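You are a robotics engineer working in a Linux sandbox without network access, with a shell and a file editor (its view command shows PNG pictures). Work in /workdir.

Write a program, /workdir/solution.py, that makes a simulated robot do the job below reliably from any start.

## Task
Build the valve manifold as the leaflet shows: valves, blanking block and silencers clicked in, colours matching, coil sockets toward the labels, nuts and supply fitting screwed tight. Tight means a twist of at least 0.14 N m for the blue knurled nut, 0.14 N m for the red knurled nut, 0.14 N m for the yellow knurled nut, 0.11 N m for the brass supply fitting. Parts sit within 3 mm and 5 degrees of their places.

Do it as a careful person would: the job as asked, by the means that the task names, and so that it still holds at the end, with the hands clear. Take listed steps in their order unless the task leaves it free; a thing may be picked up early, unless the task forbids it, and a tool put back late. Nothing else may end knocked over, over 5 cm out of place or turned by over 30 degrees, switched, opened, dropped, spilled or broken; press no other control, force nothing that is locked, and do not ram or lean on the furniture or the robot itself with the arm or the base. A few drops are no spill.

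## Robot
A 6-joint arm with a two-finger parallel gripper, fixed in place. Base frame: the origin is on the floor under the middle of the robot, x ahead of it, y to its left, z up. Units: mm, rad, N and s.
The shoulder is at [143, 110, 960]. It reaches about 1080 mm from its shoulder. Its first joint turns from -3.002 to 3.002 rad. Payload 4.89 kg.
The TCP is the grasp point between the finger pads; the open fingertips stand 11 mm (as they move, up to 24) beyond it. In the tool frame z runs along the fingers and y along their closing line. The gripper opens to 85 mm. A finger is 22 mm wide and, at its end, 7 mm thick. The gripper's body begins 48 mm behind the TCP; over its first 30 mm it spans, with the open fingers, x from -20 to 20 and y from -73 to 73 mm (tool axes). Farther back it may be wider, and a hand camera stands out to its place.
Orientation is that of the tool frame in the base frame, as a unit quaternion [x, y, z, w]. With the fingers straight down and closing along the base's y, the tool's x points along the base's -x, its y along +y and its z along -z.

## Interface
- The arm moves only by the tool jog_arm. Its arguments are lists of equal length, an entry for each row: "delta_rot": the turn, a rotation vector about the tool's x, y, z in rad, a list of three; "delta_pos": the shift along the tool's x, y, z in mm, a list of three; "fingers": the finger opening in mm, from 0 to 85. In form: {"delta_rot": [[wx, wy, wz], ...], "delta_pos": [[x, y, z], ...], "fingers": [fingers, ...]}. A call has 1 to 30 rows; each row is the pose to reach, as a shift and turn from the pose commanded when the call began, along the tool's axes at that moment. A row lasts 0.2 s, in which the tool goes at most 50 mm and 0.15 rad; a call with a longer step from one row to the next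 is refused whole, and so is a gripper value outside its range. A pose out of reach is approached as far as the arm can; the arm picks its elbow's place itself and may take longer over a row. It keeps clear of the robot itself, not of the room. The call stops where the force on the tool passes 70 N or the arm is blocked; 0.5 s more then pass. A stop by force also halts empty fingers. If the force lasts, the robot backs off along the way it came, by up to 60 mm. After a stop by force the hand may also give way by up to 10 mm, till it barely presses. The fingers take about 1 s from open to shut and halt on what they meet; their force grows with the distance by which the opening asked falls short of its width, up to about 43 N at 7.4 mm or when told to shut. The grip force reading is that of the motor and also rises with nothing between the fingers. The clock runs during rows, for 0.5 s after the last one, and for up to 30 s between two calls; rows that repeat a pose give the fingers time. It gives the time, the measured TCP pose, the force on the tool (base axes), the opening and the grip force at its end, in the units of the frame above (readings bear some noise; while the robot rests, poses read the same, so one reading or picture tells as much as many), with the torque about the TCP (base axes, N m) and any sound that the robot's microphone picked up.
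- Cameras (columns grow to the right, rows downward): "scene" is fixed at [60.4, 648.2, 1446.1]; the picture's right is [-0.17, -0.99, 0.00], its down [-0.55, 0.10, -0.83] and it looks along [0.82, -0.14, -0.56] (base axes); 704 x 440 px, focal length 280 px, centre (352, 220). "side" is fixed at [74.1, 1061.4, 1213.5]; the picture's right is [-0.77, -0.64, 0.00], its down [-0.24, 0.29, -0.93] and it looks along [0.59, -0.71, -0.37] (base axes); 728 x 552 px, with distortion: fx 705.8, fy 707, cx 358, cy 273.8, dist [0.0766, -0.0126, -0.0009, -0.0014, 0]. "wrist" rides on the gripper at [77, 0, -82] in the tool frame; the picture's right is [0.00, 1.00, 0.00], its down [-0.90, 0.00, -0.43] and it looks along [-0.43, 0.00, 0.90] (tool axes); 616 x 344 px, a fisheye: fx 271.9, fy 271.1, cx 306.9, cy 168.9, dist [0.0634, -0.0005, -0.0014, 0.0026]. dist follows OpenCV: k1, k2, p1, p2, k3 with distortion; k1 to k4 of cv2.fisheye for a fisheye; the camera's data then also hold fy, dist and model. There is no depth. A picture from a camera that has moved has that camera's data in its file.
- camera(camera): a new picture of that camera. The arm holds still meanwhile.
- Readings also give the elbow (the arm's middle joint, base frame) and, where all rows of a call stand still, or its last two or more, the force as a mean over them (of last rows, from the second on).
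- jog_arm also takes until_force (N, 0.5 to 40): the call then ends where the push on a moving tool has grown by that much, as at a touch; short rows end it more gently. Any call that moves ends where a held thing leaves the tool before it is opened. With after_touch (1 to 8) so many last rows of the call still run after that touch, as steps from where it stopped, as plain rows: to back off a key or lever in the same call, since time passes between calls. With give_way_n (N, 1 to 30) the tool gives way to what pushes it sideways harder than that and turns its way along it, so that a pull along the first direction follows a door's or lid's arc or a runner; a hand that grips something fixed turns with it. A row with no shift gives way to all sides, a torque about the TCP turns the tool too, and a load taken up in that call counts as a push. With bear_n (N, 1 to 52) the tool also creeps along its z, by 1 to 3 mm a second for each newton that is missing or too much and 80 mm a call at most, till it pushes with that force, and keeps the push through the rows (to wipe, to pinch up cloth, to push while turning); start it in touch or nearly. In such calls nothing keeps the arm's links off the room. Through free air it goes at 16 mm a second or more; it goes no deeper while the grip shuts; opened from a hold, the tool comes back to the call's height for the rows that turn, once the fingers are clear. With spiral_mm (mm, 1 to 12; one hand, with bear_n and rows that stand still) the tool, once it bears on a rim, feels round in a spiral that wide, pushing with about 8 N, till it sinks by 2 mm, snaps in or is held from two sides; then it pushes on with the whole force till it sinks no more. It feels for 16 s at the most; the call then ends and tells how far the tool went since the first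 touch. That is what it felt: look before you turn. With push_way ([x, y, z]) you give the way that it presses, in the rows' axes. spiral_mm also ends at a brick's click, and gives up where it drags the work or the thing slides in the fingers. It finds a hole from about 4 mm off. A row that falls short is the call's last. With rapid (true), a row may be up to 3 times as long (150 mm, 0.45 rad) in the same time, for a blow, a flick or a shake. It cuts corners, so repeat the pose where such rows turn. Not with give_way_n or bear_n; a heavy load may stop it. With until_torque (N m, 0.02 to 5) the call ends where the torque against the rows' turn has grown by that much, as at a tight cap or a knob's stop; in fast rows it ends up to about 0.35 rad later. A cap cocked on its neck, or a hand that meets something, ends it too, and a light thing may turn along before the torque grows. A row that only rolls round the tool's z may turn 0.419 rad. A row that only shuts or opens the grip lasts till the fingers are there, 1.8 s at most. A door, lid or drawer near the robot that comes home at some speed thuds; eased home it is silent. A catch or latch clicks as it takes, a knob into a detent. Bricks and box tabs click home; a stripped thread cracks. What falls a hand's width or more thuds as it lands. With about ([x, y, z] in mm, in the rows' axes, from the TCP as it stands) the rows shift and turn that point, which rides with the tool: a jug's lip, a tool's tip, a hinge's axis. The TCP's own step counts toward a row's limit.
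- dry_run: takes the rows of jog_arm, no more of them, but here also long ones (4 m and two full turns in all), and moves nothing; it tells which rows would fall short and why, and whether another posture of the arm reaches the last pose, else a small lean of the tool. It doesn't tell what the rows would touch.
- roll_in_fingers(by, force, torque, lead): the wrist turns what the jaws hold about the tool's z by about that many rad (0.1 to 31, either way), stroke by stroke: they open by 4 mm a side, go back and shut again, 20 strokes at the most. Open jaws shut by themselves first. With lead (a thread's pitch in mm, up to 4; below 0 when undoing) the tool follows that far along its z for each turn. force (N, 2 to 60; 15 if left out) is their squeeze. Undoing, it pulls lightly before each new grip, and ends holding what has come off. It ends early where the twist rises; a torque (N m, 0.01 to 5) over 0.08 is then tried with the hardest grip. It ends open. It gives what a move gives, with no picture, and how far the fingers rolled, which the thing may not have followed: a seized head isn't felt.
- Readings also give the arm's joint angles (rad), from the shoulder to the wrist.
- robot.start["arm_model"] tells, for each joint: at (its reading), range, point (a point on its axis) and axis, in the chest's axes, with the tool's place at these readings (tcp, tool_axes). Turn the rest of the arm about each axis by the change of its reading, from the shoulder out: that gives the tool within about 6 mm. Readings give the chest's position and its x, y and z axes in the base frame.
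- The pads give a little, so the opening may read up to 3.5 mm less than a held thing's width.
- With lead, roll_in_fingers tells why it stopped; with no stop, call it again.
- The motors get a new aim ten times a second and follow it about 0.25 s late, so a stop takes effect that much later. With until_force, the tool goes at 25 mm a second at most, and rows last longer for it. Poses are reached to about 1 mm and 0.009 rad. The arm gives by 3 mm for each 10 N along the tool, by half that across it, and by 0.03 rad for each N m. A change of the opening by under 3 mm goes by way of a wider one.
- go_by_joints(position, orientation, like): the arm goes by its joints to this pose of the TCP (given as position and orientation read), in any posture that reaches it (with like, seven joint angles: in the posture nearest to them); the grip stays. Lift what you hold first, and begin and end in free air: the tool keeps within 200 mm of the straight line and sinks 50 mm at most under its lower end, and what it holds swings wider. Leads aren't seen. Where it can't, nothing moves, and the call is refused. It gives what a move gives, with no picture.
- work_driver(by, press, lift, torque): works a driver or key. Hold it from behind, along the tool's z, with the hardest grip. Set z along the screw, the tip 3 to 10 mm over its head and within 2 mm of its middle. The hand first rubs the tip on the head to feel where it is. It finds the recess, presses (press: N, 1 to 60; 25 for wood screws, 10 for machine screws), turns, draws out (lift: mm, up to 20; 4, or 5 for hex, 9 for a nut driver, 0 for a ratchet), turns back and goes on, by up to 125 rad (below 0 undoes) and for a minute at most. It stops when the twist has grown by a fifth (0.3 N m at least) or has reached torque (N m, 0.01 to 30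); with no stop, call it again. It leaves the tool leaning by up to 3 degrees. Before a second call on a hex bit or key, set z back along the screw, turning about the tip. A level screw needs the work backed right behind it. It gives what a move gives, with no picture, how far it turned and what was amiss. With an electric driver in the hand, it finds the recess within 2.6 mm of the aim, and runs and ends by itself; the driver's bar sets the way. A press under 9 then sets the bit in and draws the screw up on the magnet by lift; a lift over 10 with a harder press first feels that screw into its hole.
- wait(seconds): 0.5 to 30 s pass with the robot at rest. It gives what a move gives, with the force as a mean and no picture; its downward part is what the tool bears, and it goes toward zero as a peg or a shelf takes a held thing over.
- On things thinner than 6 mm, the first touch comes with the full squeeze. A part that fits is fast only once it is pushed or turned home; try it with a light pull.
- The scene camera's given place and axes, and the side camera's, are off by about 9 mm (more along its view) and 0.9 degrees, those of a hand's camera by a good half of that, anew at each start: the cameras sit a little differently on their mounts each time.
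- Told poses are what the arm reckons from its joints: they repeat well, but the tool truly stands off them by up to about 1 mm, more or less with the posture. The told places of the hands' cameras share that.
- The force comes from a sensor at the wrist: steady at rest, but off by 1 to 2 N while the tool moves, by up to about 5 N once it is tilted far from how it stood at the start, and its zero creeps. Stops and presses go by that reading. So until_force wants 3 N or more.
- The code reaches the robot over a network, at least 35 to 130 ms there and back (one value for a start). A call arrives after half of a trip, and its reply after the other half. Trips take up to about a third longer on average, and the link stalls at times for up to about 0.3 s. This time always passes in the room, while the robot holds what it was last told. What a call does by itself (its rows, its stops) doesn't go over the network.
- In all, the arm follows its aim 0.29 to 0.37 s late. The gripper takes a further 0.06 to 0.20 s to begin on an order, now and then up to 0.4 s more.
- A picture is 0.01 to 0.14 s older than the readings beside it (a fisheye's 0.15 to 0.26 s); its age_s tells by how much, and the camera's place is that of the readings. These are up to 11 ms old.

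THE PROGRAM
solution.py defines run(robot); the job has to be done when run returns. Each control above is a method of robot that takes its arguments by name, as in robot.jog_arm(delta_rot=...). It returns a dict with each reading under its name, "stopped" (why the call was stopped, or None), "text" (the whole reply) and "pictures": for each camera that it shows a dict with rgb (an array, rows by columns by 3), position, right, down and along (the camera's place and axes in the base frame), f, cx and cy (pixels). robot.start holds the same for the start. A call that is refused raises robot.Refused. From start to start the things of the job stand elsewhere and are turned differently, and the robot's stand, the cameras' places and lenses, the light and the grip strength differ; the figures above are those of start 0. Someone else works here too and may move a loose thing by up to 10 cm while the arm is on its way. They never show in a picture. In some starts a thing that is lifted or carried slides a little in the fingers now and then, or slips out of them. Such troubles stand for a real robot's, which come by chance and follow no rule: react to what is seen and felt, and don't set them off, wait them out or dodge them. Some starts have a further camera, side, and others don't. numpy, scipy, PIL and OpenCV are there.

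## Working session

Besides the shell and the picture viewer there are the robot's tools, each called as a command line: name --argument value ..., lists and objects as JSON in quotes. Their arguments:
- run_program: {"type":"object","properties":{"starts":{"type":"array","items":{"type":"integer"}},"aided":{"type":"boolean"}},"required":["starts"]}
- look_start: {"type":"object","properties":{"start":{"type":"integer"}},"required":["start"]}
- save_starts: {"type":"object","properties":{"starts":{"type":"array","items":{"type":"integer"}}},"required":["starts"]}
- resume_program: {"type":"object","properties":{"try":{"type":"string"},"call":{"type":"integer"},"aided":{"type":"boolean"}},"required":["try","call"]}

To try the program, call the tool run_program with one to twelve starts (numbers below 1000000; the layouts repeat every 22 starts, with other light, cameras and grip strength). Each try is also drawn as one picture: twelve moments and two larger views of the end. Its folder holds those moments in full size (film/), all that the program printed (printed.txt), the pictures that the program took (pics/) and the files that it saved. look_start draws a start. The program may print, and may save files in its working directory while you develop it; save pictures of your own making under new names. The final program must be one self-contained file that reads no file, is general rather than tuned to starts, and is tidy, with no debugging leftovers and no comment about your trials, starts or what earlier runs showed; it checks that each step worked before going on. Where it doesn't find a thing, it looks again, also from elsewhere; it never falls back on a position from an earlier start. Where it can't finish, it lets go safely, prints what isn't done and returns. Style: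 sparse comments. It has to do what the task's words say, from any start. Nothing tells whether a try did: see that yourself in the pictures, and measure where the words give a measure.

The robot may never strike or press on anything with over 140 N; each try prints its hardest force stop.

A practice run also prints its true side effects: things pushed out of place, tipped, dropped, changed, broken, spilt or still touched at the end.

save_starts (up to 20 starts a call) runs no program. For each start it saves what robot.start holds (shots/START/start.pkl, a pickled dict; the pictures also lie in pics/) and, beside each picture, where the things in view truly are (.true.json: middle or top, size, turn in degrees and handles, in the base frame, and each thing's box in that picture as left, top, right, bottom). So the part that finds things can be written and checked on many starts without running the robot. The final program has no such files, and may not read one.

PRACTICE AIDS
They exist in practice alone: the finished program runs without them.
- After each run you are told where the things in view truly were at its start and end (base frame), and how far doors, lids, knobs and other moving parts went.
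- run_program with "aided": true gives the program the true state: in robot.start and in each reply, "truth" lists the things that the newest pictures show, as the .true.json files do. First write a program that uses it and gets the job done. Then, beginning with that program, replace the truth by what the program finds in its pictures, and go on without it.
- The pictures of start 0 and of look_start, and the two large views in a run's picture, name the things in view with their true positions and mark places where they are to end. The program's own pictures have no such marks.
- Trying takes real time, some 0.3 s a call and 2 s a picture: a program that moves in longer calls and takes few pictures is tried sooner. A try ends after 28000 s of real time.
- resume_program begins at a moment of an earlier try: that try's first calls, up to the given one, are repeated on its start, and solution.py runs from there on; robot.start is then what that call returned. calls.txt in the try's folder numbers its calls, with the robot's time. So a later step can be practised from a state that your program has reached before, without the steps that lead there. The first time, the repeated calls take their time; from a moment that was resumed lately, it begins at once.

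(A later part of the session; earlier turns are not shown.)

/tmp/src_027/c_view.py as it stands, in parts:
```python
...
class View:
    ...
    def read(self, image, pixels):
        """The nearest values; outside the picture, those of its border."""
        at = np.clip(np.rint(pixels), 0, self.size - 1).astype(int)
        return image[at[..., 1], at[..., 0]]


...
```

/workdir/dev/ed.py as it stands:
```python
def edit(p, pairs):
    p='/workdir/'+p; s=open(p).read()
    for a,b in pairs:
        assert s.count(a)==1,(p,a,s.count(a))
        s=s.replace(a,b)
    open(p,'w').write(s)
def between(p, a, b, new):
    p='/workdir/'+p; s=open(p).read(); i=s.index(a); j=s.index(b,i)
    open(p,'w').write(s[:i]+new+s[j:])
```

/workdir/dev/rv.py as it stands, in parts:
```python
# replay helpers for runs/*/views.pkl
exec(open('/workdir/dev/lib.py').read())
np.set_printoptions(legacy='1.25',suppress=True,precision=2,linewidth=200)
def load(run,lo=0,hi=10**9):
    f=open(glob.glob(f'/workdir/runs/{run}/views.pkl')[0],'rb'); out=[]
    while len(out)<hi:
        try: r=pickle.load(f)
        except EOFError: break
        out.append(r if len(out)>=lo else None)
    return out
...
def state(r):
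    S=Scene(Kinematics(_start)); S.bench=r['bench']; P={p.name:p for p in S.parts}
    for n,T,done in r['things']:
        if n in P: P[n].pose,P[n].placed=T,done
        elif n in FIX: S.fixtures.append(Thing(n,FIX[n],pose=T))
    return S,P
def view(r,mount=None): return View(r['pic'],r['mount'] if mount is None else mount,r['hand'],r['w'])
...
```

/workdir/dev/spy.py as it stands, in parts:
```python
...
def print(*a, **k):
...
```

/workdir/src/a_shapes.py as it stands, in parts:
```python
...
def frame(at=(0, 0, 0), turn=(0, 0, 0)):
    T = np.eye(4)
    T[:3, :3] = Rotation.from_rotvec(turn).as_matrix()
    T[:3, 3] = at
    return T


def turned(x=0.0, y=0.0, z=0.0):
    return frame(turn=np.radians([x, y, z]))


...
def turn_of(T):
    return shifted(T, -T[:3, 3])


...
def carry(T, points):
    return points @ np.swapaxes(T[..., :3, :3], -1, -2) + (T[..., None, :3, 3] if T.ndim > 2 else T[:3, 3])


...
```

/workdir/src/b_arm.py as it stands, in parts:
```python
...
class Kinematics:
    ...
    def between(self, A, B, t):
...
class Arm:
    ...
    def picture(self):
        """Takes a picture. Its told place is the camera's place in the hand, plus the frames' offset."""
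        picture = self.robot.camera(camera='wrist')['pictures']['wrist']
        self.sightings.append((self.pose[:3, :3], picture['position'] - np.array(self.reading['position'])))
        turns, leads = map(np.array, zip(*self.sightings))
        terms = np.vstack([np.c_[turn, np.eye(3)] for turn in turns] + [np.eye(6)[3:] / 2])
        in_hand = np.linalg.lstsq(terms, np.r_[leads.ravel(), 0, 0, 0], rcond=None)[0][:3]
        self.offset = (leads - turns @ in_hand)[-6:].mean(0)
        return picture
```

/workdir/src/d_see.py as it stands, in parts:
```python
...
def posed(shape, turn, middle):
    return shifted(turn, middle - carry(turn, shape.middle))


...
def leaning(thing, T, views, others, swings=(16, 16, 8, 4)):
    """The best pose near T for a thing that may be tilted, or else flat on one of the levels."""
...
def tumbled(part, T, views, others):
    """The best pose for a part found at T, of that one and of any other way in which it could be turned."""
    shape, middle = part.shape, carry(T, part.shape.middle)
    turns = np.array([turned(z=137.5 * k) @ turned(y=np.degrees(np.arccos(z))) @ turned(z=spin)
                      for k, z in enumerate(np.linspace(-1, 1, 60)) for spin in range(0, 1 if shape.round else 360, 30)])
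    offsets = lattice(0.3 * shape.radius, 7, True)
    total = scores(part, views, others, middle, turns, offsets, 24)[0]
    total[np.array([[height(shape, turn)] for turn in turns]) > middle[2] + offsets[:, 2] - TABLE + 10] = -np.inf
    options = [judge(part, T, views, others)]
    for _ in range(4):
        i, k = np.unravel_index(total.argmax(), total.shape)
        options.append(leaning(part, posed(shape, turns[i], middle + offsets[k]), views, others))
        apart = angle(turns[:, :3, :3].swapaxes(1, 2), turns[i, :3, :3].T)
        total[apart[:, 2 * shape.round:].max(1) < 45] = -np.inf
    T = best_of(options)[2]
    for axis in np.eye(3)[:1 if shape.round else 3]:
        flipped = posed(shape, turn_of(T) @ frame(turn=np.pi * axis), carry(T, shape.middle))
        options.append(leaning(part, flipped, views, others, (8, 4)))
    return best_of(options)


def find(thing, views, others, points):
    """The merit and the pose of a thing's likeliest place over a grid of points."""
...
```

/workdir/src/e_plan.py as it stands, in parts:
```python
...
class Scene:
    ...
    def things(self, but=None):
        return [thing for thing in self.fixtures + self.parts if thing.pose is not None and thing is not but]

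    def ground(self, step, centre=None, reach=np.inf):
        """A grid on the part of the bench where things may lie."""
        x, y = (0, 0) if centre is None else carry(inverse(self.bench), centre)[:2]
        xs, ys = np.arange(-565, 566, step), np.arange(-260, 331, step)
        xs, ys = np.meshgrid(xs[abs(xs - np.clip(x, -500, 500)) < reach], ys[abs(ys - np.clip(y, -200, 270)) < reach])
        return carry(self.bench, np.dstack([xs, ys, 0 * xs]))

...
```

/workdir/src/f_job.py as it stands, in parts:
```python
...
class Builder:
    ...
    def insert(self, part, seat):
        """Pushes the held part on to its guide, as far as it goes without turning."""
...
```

```bash
cd /workdir && export OMP_NUM_THREADS=1 OPENBLAS_NUM_THREADS=1 && python3 - <<'EOF'
import sys; sys.path.insert(0,'/workdir/dev')
from ed import *
between('src/b_arm.py',"        turns, leads = map(np.array, zip(*self.sightings))","        return picture\n",'''        turns, leads = zip(*self.sightings)
        terms = np.vstack([np.c_[turn, np.eye(3, 2)] for turn in turns] + [np.eye(5)[3:] / 5])
        self.offset = np.r_[np.linalg.lstsq(terms, np.r_[np.ravel(leads), 0, 0], rcond=None)[0][3:], 0]
''')
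edit('src/d_see.py',[("""    for axis in np.eye(3)[:1 if shape.round else 3]:
        flipped = posed(shape, turn_of(T) @ frame(turn=np.pi * axis), carry(T, shape.middle))
        options.append(leaning(part, flipped, views, others, (8, 4)))
""","""    lookalikes = [turned(x=180), turned(z=180)] + [turned(y=a) for a in (90, 180, 270)]
    for flip in lookalikes[:1 if shape.round else None]:
        flipped = posed(shape, turn_of(T) @ flip, carry(T, shape.middle))
        options.append(leaning(part, flipped, views, others, (8, 8, 4)))
""")])
EOF
./build.sh; cat > dev/t43.py <<'EOF'
exec(open('/workdir/dev/rv.py').read())
R=load('033_start28',72,84)
for ids in ((72,73),(72,73,74),(76,77),(76,77,78),(80,81),(80,81,82)):
    S,P=state(R[ids[-1]]); p=P['coil for the yellow valve']; V=[view(R[i]) for i in ids]; o=S.things(p)
    m,T=find(p,V,o,S.ground(4,p.middle,150)); d=lambda T:(carry(T,p.shape.middle).round(1),np.degrees(np.arctan2(T[1,0],T[0,0])).round(),T[:3,2].round(2))
    t0=time.time(); r,m2,T2=tumbled(p,T,V,o); print(ids,'find',round(m,2),d(T),'tumbled',round(r,3),round(m2,2),d(T2),round(time.time()-t0,1))
EOF
python3 dev/t43.py
```

```text
1706 solution.py
(72, 73) find 0.34 (array([805.5, 116.2, 756.6]), 127.0, array([ 0.98, -0.09, -0.2 ])) tumbled 0.117 0.35 (array([805.2, 116.1, 756.6]), 128.0, array([ 0.98, -0.07, -0.2 ])) 1.2
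(72, 73, 74) find 0.33 (array([805.3, 117.5, 760.5]), 99.0, array([ 0.99, -0.1 , -0.11])) tumbled 0.153 0.32 (array([805.3, 117.4, 760.5]), 99.0, array([ 0.99, -0.1 , -0.11])) 1.6
(76, 77) find 0.4 (array([807.5, 115.6, 756.5]), -68.0, array([-0.99,  0.13,  0.06])) tumbled 0.122 0.4 (array([807.5, 115.7, 756.5]), -68.0, array([-0.99,  0.14,  0.06])) 1.2
(76, 77, 78) find 0.27 (array([805.7, 114.9, 754. ]), -8.0, array([0., 0., 1.])) tumbled 0.129 0.33 (array([805.8, 117.5, 761.3]), -59.0, array([-0.96,  0.07,  0.26])) 1.7
(80, 81) find 0.33 (array([808.1, 116.8, 755.4]), -33.0, array([-0.87,  0.07,  0.48])) tumbled 0.103 0.34 (array([808. , 116.8, 755.4]), -34.0, array([-0.87,  0.08,  0.48])) 1.1
(80, 81, 82) find 0.29 (array([806.4, 117.7, 760.3]), -48.0, array([-0.93,  0.03,  0.36])) tumbled 0.132 0.29 (array([806.1, 117.6, 760.3]), -49.0, array([-0.93,  0.04,  0.36])) 1.6
```

```bash
cd /workdir; ls; wc -l src/*.py; cat build.sh; cat dev/spy.py
```

```text
__pycache__
build.sh
dev
exp
mont.py
pics
resume.sh
runs
shots
solution.py
src
start0
sv.py
tt.py
v
  230 src/a_shapes.py
  219 src/b_arm.py
  176 src/c_view.py
  382 src/d_see.py
  303 src/e_plan.py
  396 src/f_job.py
 1706 total
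#!/bin/sh
# ./build.sh [spy]
cd /workdir
cat src/[a-z]_*.py > solution.py
[ "$1" = spy ] && cat dev/spy.py >> solution.py
python3 -m py_compile solution.py && wc -l solution.py


# ---- development spy
import pickle as _pk, time as _tm
np.set_printoptions(legacy='1.25', suppress=True, precision=2)
_LOG = dict(views=[], truth=[])
_KEY = {'fitting': 'supply', 'valve': 'air valve', 'blanking': 'blanking', 'silencer': 'silencer', 'coil': 'solenoid', 'nut': 'knurled'}


def _true(part, at):
    w = part.name.split()
    key = 'solenoid' if w[0] == 'coil' else 'blanking' if w[0] == 'blanking' else _KEY[w[-1]]
    if key in ('air valve', 'knurled'):
        key = w[0] + ' ' + key
    c = [t for t in _LOG['truth'] if key in t['name']]
    if not c:
        return ''
    t = min(c, key=lambda t: norm(t['centre'] - at))
    return 'TRUE-est %s yaw %s tilt %s' % ((t['centre'] - at).round(1), t['yaw'], t['tilt'])


def _look(self):
    r = self.robot.camera(camera='wrist')
    class R:
        def camera(s, camera): return r
    rob, self.arm.robot = self.arm.robot, R()
    v = _look0(self)
    self.arm.robot = rob
    _LOG['truth'] = r.get('truth') or []
    _LOG['views'].append(dict(pic=r['pictures']['wrist'], hand=v.hand, w=v.opening, truth=r.get('truth'), mount=self.mount, bench=self.scene.bench,
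        things=[(t.name, t.pose, getattr(t, 'placed', None)) for t in self.scene.fixtures + self.scene.parts],
        time=self.arm.reading['time_s'], done=[p.done for p in self.scene.parts], offset=self.arm.offset, held=self.held and self.held.name, grip=self.grip, tag=_tag[-1]))
    with open('views.pkl', 'ab') as f:
        _pk.dump(_LOG['views'].pop(), f)
    _n[0] += 1
    if _n[0] > 170: raise SystemExit('too many views')
    if self.held:
        print('   held', _true(self.held, carry(self.arm.pose @ self.grip, (self.held.shape.low + self.held.shape.high) / 2)))
    return v


_tag, _n = [''], [0]
_look0, Builder.look = Builder.look, _look


def _wrap(cls, name, after):
    f = getattr(cls, name)
    def g(self, *a, **k):
        _tag.append(name); t = _tm.process_time()
        try:
            r = f(self, *a, **k)
        finally:
            _tag.pop()
        after(self, a, r, _tm.process_time() - t)
        return r
    setattr(cls, name, g)


def _pose(p):
    return 'none' if p.pose is None else '%s yaw %.1f tilt %.1f %s' % (p.middle.round(1), np.degrees(np.arctan2(p.pose[1, 0], p.pose[0, 0])), angle(p.pose[:3, 2], UP), _true(p, carry(p.pose, (p.shape.low + p.shape.high) / 2)))


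def _plan(name):
    return lambda s, a, r, t: print('  ', name, r and ('tilt %.0f' % tilt(a[0].pose @ r.grasp), r.grasp[:3, 3].round(), r.width, r.opening, r.target[:3, 3].round(), 'tilt %.0f' % tilt(r.target @ r.grasp), [b.name for b in r.blockers]), 'cpu %.1f' % t)


_wrap(Builder, 'inspect', lambda s, a, r, t: print('[v%d t%.0f] %s:' % (_n[0], s.arm.reading['time_s'], a[0].name), _pose(a[0]), 'cpu %.1f' % t))
_wrap(Builder, 'get_bearings', lambda s, a, r, t: print('missing', [p.name for p in s.scene.fixtures + s.scene.parts if p.pose is None], 'cpu %.1f' % t))
_wrap(Builder, 'take', lambda s, a, r, t: print('   took', _pose(a[0]), s.arm.width))
for _k in ('insert', 'put_down', 'survey', 'finish', 'check_all'):
    _wrap(Builder, _k, lambda *a: None)
_wrap(Scene, 'plan_fitting', _plan('fit'))
_wrap(Scene, 'plan_move', _plan('move'))

_bad = [0]
_print = print


def print(*a, **k):
    t = ' '.join(str(x) for x in a).replace('array', '')
    with open('log.txt', 'a') as f: _print(t, file=f)
    if t.startswith(('Trying', 'Stopped', 'Not done', 'The manifold', 'A view')): _print('v%d' % _n[0], t)
    if t.startswith('Trying again') and ('not home' in t or 'not found' in t or 'no way' in t or 'no clear' in t or 'no place' in t):
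        _bad[0] += 1
        if _bad[0] > 2: raise SystemExit('dev abort')


STRESS = 0
if STRESS:
    _insert, _rng = Builder.insert, np.random.default_rng()
    def _biased(self, part, seat):
        a = _rng.uniform(0, 7); d = (STRESS if part.shape.disc else 0) * np.array([np.cos(a), np.sin(a), 0]); print('   bias', d.round(1))
        return _insert(self, part, shifted(seat, d))
    Builder.insert = _biased

RESUME = None
if RESUME:
    def _restore(self):
        f = open('/workdir/runs/%s/views.pkl' % RESUME[0], 'rb')
        for _ in range(RESUME[1] + 1):
            r = _pk.load(f)
        fix = {'bench': BENCH, 'manifold': MANIFOLD, 'cream tray': tray(190, 150, CREAM), 'black tray': tray(170, 210, SLATE),
               'white block': Shape([box(160, 40, 0, 18, WHITE)], 6), 'leaflet': LEAFLET, 'its prop': LEAFLET_PROP}
        S = self.scene; P = {p.name: p for p in S.parts}
        self.mount, S.bench = r['mount'], r['bench']
        for n, T, placed in r['things']:
            if n in P: P[n].pose, P[n].placed, P[n].done = T, placed, placed
            else: S.fixtures.append(Thing(n, fix[n], pose=T))
        self.arm.picture()
        if r['held']:
            self.held, self.grip, self.arm.holds, self.arm.opening = P[r['held']], r['grip'], self.arm.width, 0
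    Builder.get_bearings = _restore
    _install = Builder.install
    Builder.install = lambda self, part: part.done or _install(self, part)
```

```bash
cd /workdir; cat src/a_shapes.py src/b_arm.py
```

```text
"""Builds the valve manifold: supply fitting, valves, blanking block, silencers, coils, nuts.

Things are found by fitting solid models to the hand camera's pictures. Poses are 4 x 4
matrices in mm. A part's frame has its origin under its foot, z up and -y toward the labels.
"""
import collections
import contextlib
import functools
import itertools

import cv2
import numpy as np
from numpy.lib.stride_tricks import sliding_window_view
from scipy.ndimage import binary_dilation
from scipy.optimize import least_squares
from scipy.spatial.transform import Rotation

TABLE = 740.0
UP = np.array([0.0, 0.0, 1.0])


class Failed(Exception):
    """A step that did not work."""


class Missing(Failed):
    """A thing that is nowhere to be seen."""


# ---------------------------------------------------------------- geometry

def frame(at=(0, 0, 0), turn=(0, 0, 0)):
    T = np.eye(4)
    T[:3, :3] = Rotation.from_rotvec(turn).as_matrix()
    T[:3, 3] = at
    return T


def turned(x=0.0, y=0.0, z=0.0):
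    return frame(turn=np.radians([x, y, z]))


def shifted(T, by):
    T = T.copy()
    T[..., :3, 3] += by
    return T


def turn_of(T):
    return shifted(T, -T[:3, 3])


def inverse(T):
    return np.linalg.inv(T)


def carry(T, points):
    return points @ np.swapaxes(T[..., :3, :3], -1, -2) + (T[..., None, :3, 3] if T.ndim > 2 else T[:3, 3])


def norm(v):
    return np.linalg.norm(v, axis=-1)


def unit(v):
    return v / (norm(v)[..., None] + 1e-12)


def angle(a, b):
    return np.degrees(np.arccos(np.clip((unit(a) * unit(b)).sum(-1), -1, 1)))


def turn_between(A, B):
    return Rotation.from_matrix(A[:3, :3].T @ B[:3, :3]).as_rotvec()


HAND_DOWN = turned(y=180)


# ---------------------------------------------------------------- solid models

(GREEN, RED, YELLOW, BLUE, CYAN, BRONZE, BRASS, BLACK, GREY, WHITE, CREAM, METAL, SLATE, PAPER,
 MIXED) = range(15)


def box(width, length, z0, z1, paint, x=0.0, y=0.0):
    return False, (x, y, (z0 + z1) / 2), (width / 2, length / 2, (z1 - z0) / 2), paint


def rod(radius, z0, z1, paint, x=0.0, y=0.0):
    return True, (x, y, (z0 + z1) / 2), (radius, radius, (z1 - z0) / 2), paint


class Shape:
    """A union of boxes and upright cylinders, the main one first. Very thin ones are marks and holes."""

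    def __init__(self, solids, spacing=3.0):
        self.solids = [(r, np.array(c, float), np.array(h, float), p) for r, c, h, p in solids]
        self.bodies = [s for s in self.solids if s[2].min() > 0.2]
        self.low = np.min([c - h for _, c, h, _ in self.bodies], 0)
        self.high = np.max([c + h for _, c, h, _ in self.bodies], 0)
        self.middle = self.bodies[0][1]
        self.round = all(is_round for is_round, *_ in self.bodies)
        self.disc = self.round and self.high[2] < 2 * self.high[0]
        self.upended = frame(UP * self.high[2]) @ turned(x=180)
        self.paints = sorted({s[3] for s in self.solids})
        self.spacing = spacing
        lines = [line for s in self.solids for line in self._edges(*s[:3])]
        self.edge, self.tangent = (np.vstack(v) for v in zip(*lines))
        self.radius = norm(self.edge - self.middle).max() + spacing / 2

    def _line(self, a, b):
        n = int(max(1, round(norm(b - a) / self.spacing)))
        return a + np.outer((np.arange(n) + 0.5) / n, b - a), np.tile(unit(b - a), (n, 1))

    def _edges(self, is_round, c, h):
        sides = [(-1, 1) if v > 0.2 else (0,) for v in h]
        if is_round:
            a = np.linspace(0, 2 * np.pi, int(max(12, 8 * h[0] / self.spacing)), endpoint=False)
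            ring = np.c_[np.cos(a), np.sin(a), 0 * a]
            for s in sides[2]:
                yield c + ring * h + s * h * UP, np.cross(UP, ring)
            return
        for k in np.flatnonzero(h > 0.2):
            for s in itertools.product(*[(0,) if i == k else sides[i] for i in range(3)]):
                along = h * np.eye(3)[k]
                yield self._line(c + s * h - along, c + s * h + along)

    def outline(self, eye):
        """The edge points seen from an eye in the shape's frame, and their directions."""
        lines = [(self.edge, self.tangent)]
        for is_round, c, h, _ in self.bodies:
            d = eye - c
            if is_round and np.hypot(d[0], d[1]) > h[0]:
                for side in (-1, 1):
                    a = np.arctan2(d[1], d[0]) + side * np.arccos(h[0] / np.hypot(d[0], d[1]))
                    p = c + h * [np.cos(a), np.sin(a), 0]
                    lines.append(self._line(p - h * UP, p + h * UP))
        points, tangents = (np.vstack(v) for v in zip(*lines))
        seen = ~self.hides(points, eye)
        return points[seen], tangents[seen]

    @staticmethod
    def _entry(is_round, c, h, origin, ray):
        o = origin - c
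        ray = np.where(abs(ray) < 1e-7, 1e-7, ray)
        spans = [((-h[k] - o[..., k]) / ray[..., k], (h[k] - o[..., k]) / ray[..., k])
                 for k in ((2,) if is_round else (0, 1, 2))]
        near, far = 0.0, np.inf
        for a, b in spans:
            near, far = np.maximum(near, np.minimum(a, b)), np.minimum(far, np.maximum(a, b))
        if is_round:
            a = ray[..., 0] ** 2 + ray[..., 1] ** 2
            b = o[..., 0] * ray[..., 0] + o[..., 1] * ray[..., 1]
            root = np.sqrt(np.maximum(b * b - a * (o[..., 0] ** 2 + o[..., 1] ** 2 - h[0] ** 2), 0))
            near, far = np.maximum(near, (-b - root) / a), np.minimum(far, (-b + root) / a)
        return np.where(far > near, near, np.inf)

    def cast(self, origin, ray):
        """The distance to the shape along each ray, and the paint met (-1 for none)."""
        depth, paints = np.inf, -1
        for is_round, c, h, paint in self.solids:
            t = self._entry(is_round, c, h, origin, ray)
            paints = np.where(t < depth, paint, paints)
            depth = np.minimum(depth, t)
        return depth, paints

    def hides(self, points, eye):
        hidden = np.zeros(points.shape[:-1], bool)
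        for is_round, c, h, _ in self.bodies:
            hidden |= self._entry(is_round, c, h - 0.15, points, eye - points) < 1
        return hidden

    def distance(self, points):
        least = np.inf
        for is_round, c, h, _ in self.bodies:
            q = abs(points - c)
            if is_round:
                q = np.stack([np.hypot(q[..., 0], q[..., 1]) - h[0], q[..., 2] - h[2]], -1)
            else:
                q = q - h
            least = np.minimum(least, norm(np.maximum(q, 0)) + np.minimum(q.max(-1), 0))
        return least


def tray(width, length, paint):
    rims = [box(3, length, 0, 10, paint, x=s * (width - 3) / 2) for s in (-1, 1)]
    rims += [box(width, 3, 0, 10, paint, y=s * (length - 3) / 2) for s in (-1, 1)]
    return Shape([box(width - 6, length - 6, 0, 4, paint)] + rims, 10)


DECK = 36.0
STATION = {BLUE: -72.0, RED: -24.0, YELLOW: 24.0, GREY: 72.0}
SUPPLY = (-124.0, 0.0)
EXHAUSTS = ((122.0, 20.0), (122.0, -20.0))
STEM_Y = 12.0
DECK_MARKS = ([box(23, 62, DECK, DECK + 0.1, paint, x) for paint, x in STATION.items()]
              + [rod(6.2, DECK, DECK + 0.1, METAL, *SUPPLY)]
              + [rod(4.2, DECK, DECK + 0.1, METAL, *hole) for hole in EXHAUSTS])
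MANIFOLD_TOP = Shape([box(290, 72, DECK - 0.5, DECK, METAL)] + DECK_MARKS, 4)
MANIFOLD = Shape([box(290, 72, 6, DECK, METAL), box(320, 100, 0, 6, METAL)] + DECK_MARKS
                 + [box(27, 16, 10, 22, MIXED, x, -43) for x in STATION.values()]
                 + [box(170, 0.1, 6, DECK, MIXED, y=-36.1)]
                 + [rod(r, DECK, DECK + 6, MIXED, x, y)
                    for x in STATION.values() for r, y in ((5, -20), (3, 20))], 8)


def valve(paint):
    return Shape([box(24, 64, 0, 26, paint), box(24, 4.5, 26, 32, paint, y=29.75),
                  rod(4.8, 26, 52, METAL, y=STEM_Y), rod(3.6, 52, 64, METAL, y=STEM_Y),
                  rod(3.5, 26, 26.3, WHITE, y=-24), box(17, 0.1, 7, 19, WHITE, y=-32.05)])


def nut(paint):
    return Shape([rod(11, 4.3, 12, paint), rod(7.8, 0, 4.3, paint),
                  rod(4.3, -0.1, 0, paint), rod(4.3, 12, 12.1, paint)], 2)


BLANK = Shape([box(24, 64, 0, 18, GREY), box(20, 8, 18, 18.1, WHITE, y=-20)])
COIL = Shape([box(24, 30, 0, 28, BLACK), box(18, 10, 11, 25, WHITE, y=-20),
              rod(5.5, -0.1, 0, BLACK), rod(5.5, 28, 28.1, BLACK)], 2.5)
SILENCER = Shape([rod(7.5, 17, 40.5, BRONZE), rod(6.4, 40.5, 42, BRONZE), rod(7.9, 12, 17, BLACK),
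                  rod(3.5, 0, 12, BLACK)], 2)
FITTING = Shape([rod(11, 8, 24, BRASS), rod(4.5, 0, 8, BRASS), rod(7, 24, 29, CYAN),
                 rod(3.7, 29, 29.1, BLACK)], 2)
LEAFLET = Shape([box(420, 3, 0, 297, PAPER)], 10)
LEAFLET_LEAN = 28
LEAFLET_PROP = Shape([box(420, 135, 0, 100, MIXED, y=127.5), box(420, 75, 0, 200, MIXED, y=157.5)], 100)
BENCH = Shape([box(1150, 700, -30, 0, GREEN, y=90)], 100)
KEEP_OUT = Shape([box(600, 1400, -30, 350, MIXED, x=-880), box(2000, 400, -30, 900, MIXED, y=650)], 500)


# ---------------------------------------------------------------- the arm

CAMERA_AT = np.array([77.0, 0.0, -82.0])
# How far the grip is shut beyond a part's width. A harder grip would shoot a slipping part away.
SQUEEZE = 3.5


def fingertip(opening):
    """How far the fingertips stand beyond the TCP."""
    return 24 - 13 * (max(opening - 12, 0) / 73) ** 2.3


def grid(xs, ys, zs, radius):
    return [(x, y, z, radius) for x in xs for y in ys for z in zs]


def chain(a, b, radius, gap):
    n = int(np.ceil(norm(np.subtract(b, a)) / gap)) + 1
    return [(*p, radius) for p in np.linspace(a, b, n)]


@functools.lru_cache(maxsize=None)
def hand_balls(opening):
    """The hand as balls (x, y, z, radius) in the tool frame."""
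    y, z = opening / 2, fingertip(opening)
    half = grid(np.linspace(-11, 11, 7), (y, y + 3.5, y + 7), (z,), 0)
    half += grid((-7.5, -2.5, 2.5, 7.5), (y + 3.5,), z - np.array([3.5, 8, 13, 19, 25, 32]), 3.5)
    half += grid((-7, 0, 7), (y + 10,), z - np.array([9, 15, 22, 30]), 4)
    half += grid((-6, 6), (y + 10, y + 18, y + 26), (z - 45,), 9)
    for x in (-5, 5):
        half += chain((x, y + 26, z - 45), (x, 58, z - 92), 11, 12)
    for x in (-11, 11):
        half += chain((x, y + 6, z - 48), (x, 14, -60), 9, 12)
    balls = half + [(x, -y, z, r) for x, y, z, r in half]
    balls += grid((-10, 10), (-24, -8, 8, 24), (-58, -74, -90), 11)
    balls += chain((0, 0, -120), (0, 0, -200), 42, 20)
    balls += grid((-42,), (-6, 6), (-90, -108), 17)
    balls += grid((78, 88), (-6, 6), (-93, -105), 14) + chain((45, 0, -124), (75, 0, -112), 10, 12)
    balls = np.array(balls)
    balls[balls[:, 2] < -55, 3] += 3
    return balls


def hand_outline(opening):
    """What of the hand its camera sees, as a shape in the tool frame."""
    y, z = opening / 2, fingertip(opening)
    solids = [box(42, 80, -100, -47, BLACK)]
    for s in (-1, 1):
        solids += [box(23, 8, z - 38, z + 0.5, BLACK, y=s * (y + 3.7)),
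                   box(23, 9, z - 38, z - 3, BLACK, y=s * (y + 11)),
                   box(30, 36, z - 60, z - 33, BLACK, y=s * (y + 18)),
                   box(40, 62, z - 100, z - 47, BLACK, y=s * (y / 2 + 35))]
    return Shape(solids, 30)


class Kinematics:
    """The arm's inverse kinematics in its elbow-up posture, from its given model."""

    def __init__(self, start):
        model = start['arm_model']
        point = np.array(model['point']) + start['chest position']
        axis = np.array(model['axis'])
        self.base = point[0]
        self.upper = norm(np.cross(point[3] - point[1], axis[1]))
        self.fore = norm(np.cross(point[4] - point[3], axis[1]))
        wrist = point[5] + axis[5] * ((point[6] - point[5]) @ axis[5])
        self.aside = (wrist - self.base) @ axis[1]
        self.link = norm(np.cross(wrist - point[4], axis[1]))
        self.tool = norm(np.array(model['tcp']) + start['chest position'] - wrist)
        self.limits = np.array(model['range'])

    def posture(self, at, along):
        """For tool places and directions: ease of reach, the tool's x at zero roll, links as balls."""
        wrist = at - self.tool * along
        d = wrist - self.base
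        swing = np.arctan2(d[:, 1], d[:, 0]) - np.arcsin(np.minimum(self.aside / norm(d[:, :2]), 1))
        out = np.c_[np.cos(swing), np.sin(swing), 0 * swing]
        across = np.cross(UP, out)
        zero = np.cross(across, along)
        knuckle = wrist + self.link * unit(zero)
        r, z = ((knuckle - self.base) * out).sum(1), (knuckle - self.base)[:, 2]
        span = np.hypot(r, z)
        bend = np.arccos(np.clip((span ** 2 - self.upper ** 2 - self.fore ** 2)
                                 / (2 * self.upper * self.fore), -1, 1))
        lean = np.arctan2(r, z) - np.arctan2(self.fore * np.sin(bend), self.upper + self.fore * np.cos(bend))
        ease = np.min([bend - 0.25, 2.6 - bend, norm(zero) - 0.45, self.limits[0, 1] - 0.05 - abs(swing),
                       1.15 - np.arcsin(np.clip(abs(unit(zero)[:, 2]), 0, 1))], 0)
        elbow = self.base + self.upper * (out * np.sin(lean)[:, None] + UP * np.cos(lean)[:, None])
        end = knuckle - self.aside * across
        centres = [wrist, wrist - 25 * unit(zero), (wrist + knuckle) / 2, knuckle, (knuckle + end) / 2]
        centres += [end + (elbow - end) * t for t in np.linspace(0, 1, 7)]
        return ease, unit(zero), np.stack(centres, 1)

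    def check(self, poses):
        """For tool poses: ease of reach (below zero: out of reach), the last joint's roll, the links."""
        ease, zero, links = self.posture(poses[:, :3, 3], poses[:, :3, 2])
        roll = np.arctan2(-(zero * poses[:, :3, 1]).sum(1), (zero * poses[:, :3, 0]).sum(1))
        return np.minimum(ease, self.limits[6, 1] - 0.06 - abs(roll)), roll, links

    def between(self, A, B, t):
        a, b = A[:3, 3] - self.base, B[:3, 3] - self.base
        ends = np.array([[norm(v[:2]), np.arctan2(v[1], v[0]), v[2]] for v in (a, b)])
        r, w, z = (ends[0] + np.outer(t, ends[1] - ends[0])).T
        at = self.base + np.c_[r * np.cos(w), r * np.sin(w), z]
        along = unit(A[:3, 2] + np.outer(t, B[:3, 2] - A[:3, 2]))
        rolls = self.check(np.array([A, B]))[1]
        roll = (rolls[0] + t * (rolls[1] - rolls[0]))[:, None]
        zero = self.posture(at, along)[1]
        x = zero * np.cos(roll) + np.cross(along, zero) * np.sin(roll)
        poses = np.tile(np.eye(4), (len(t), 1, 1))
        poses[:, :3] = np.stack([x, np.cross(along, x), along, at], -1)
        return poses

    def arc(self, A, B, step):
        """The poses of a move round the base that keeps the last joint in its range."""
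        t = np.linspace(0, 1, 100)
        poses = self.between(A, B, t)
        turns = Rotation.from_matrix(poses[:, :3, :3])
        rows = np.r_[0, np.cumsum(np.maximum(norm(np.diff(poses[:, :3, 3], axis=0)) / step,
                                             (turns[:-1].inv() * turns[1:]).magnitude() / min(step / 200, 0.13)))]
        return self.between(A, B, np.interp(np.linspace(0, rows[-1], int(rows[-1]) + 2)[1:], rows, t))


def line(A, B, step=45.0, turn=0.13):
    """The poses of a straight move, without the first."""
    w = turn_between(A, B)
    n = int(max(1, np.ceil(norm(B[:3, 3] - A[:3, 3]) / step), np.ceil(norm(w) / turn)))
    return [shifted(A @ frame(turn=w * t), (B[:3, 3] - A[:3, 3]) * t) for t in np.arange(1, n + 1) / n]


class Arm:
    """The robot's controls, in the frame in which the hand camera's places are told."""

    def __init__(self, robot):
        self.robot = robot
        self.kinematics = Kinematics(robot.start)
        self.reading = robot.start
        self.opening = float(min(85, robot.start['grip_width']))
        self.sightings = []
        self.offset = np.zeros(3)
        self.sounds = ''
        self.holds = 0
        self.knocks = 0

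    @property
    def pose(self):
        turn = Rotation.from_quat(self.reading['orientation']).as_rotvec()
        return frame(np.array(self.reading['position']) + self.offset, turn)

    @property
    def width(self):
        return self.reading['grip_width']

    def call(self, control, **arguments):
        """Uses one of the robot's controls. Returns why it stopped, if it did."""
        try:
            self.reading = getattr(self.robot, control)(**arguments)
        except self.robot.Refused as refusal:
            raise Failed(f'{control} was refused: {refusal}') from refusal
        self.sounds += f' {self.reading.get("heard") or ""}'
        stopped = self.reading['stopped']
        if self.holds and (self.width < self.holds - SQUEEZE / 2 or 'left the tool' in (stopped or '')):
            self.holds = 0
            raise Failed('the part slipped out of the fingers')
        return stopped

    def jog(self, poses, openings=None, origin=None, **options):
        """One call along the poses."""
        origin = self.pose if origin is None else origin
        if openings is None:
            openings = [self.opening] * len(poses)
        self.opening = openings[-1]
        rows = [inverse(origin) @ T for T in poses]
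        return self.call('jog_arm', delta_rot=[turn_between(origin, T).tolist() for T in poses],
                         delta_pos=[row[:3, 3].tolist() for row in rows],
                         fingers=[float(opening) for opening in openings], **options)

    def follow(self, poses, openings=None):
        """Goes along any number of poses and comes to rest."""
        poses = list(poses) + [poses[-1]] * 2
        openings = list(openings or [self.opening])
        openings += openings[-1:] * (len(poses) - len(openings))
        origin = self.pose
        while poses:
            n = 1
            while n < min(30, len(poses)) and norm(turn_between(origin, poses[n])) < 2.9:
                n += 1
            stopped = self.jog(poses[:n], openings[:n], origin)
            if stopped:
                self.knocks += 'force' in stopped
                raise Failed('a move stopped: ' + stopped)
            origin, poses, openings = poses[n - 1], poses[n:], openings[n:]

    def move(self, T, step=20.0):
        self.follow(line(self.pose, T, step))

    def align(self, T):
        for _ in range(3):
            if norm(self.pose[:3, 3] - T[:3, 3]) + 30 * norm(turn_between(self.pose, T)) > 0.5:
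                self.move(T)

    def feel(self, T, force, step):
        """A straight move that ends at a touch. Tells whether it touched."""
        step = max(step, norm(T[:3, 3] - self.pose[:3, 3]) / 29)
        return bool(self.jog(line(self.pose, T, step), until_force=force))

    def grip(self, *openings):
        self.jog([self.pose] * len(openings), list(openings))

    def picture(self):
        """Takes a picture. Its told place is the camera's place in the hand, plus the frames' offset."""
        picture = self.robot.camera(camera='wrist')['pictures']['wrist']
        self.sightings.append((self.pose[:3, :3], picture['position'] - np.array(self.reading['position'])))
        turns, leads = zip(*self.sightings)
        terms = np.vstack([np.c_[turn, np.eye(3, 2)] for turn in turns] + [np.eye(5)[3:] / 5])
        self.offset = np.r_[np.linalg.lstsq(terms, np.r_[np.ravel(leads), 0, 0], rcond=None)[0][3:], 0]
        return picture
```

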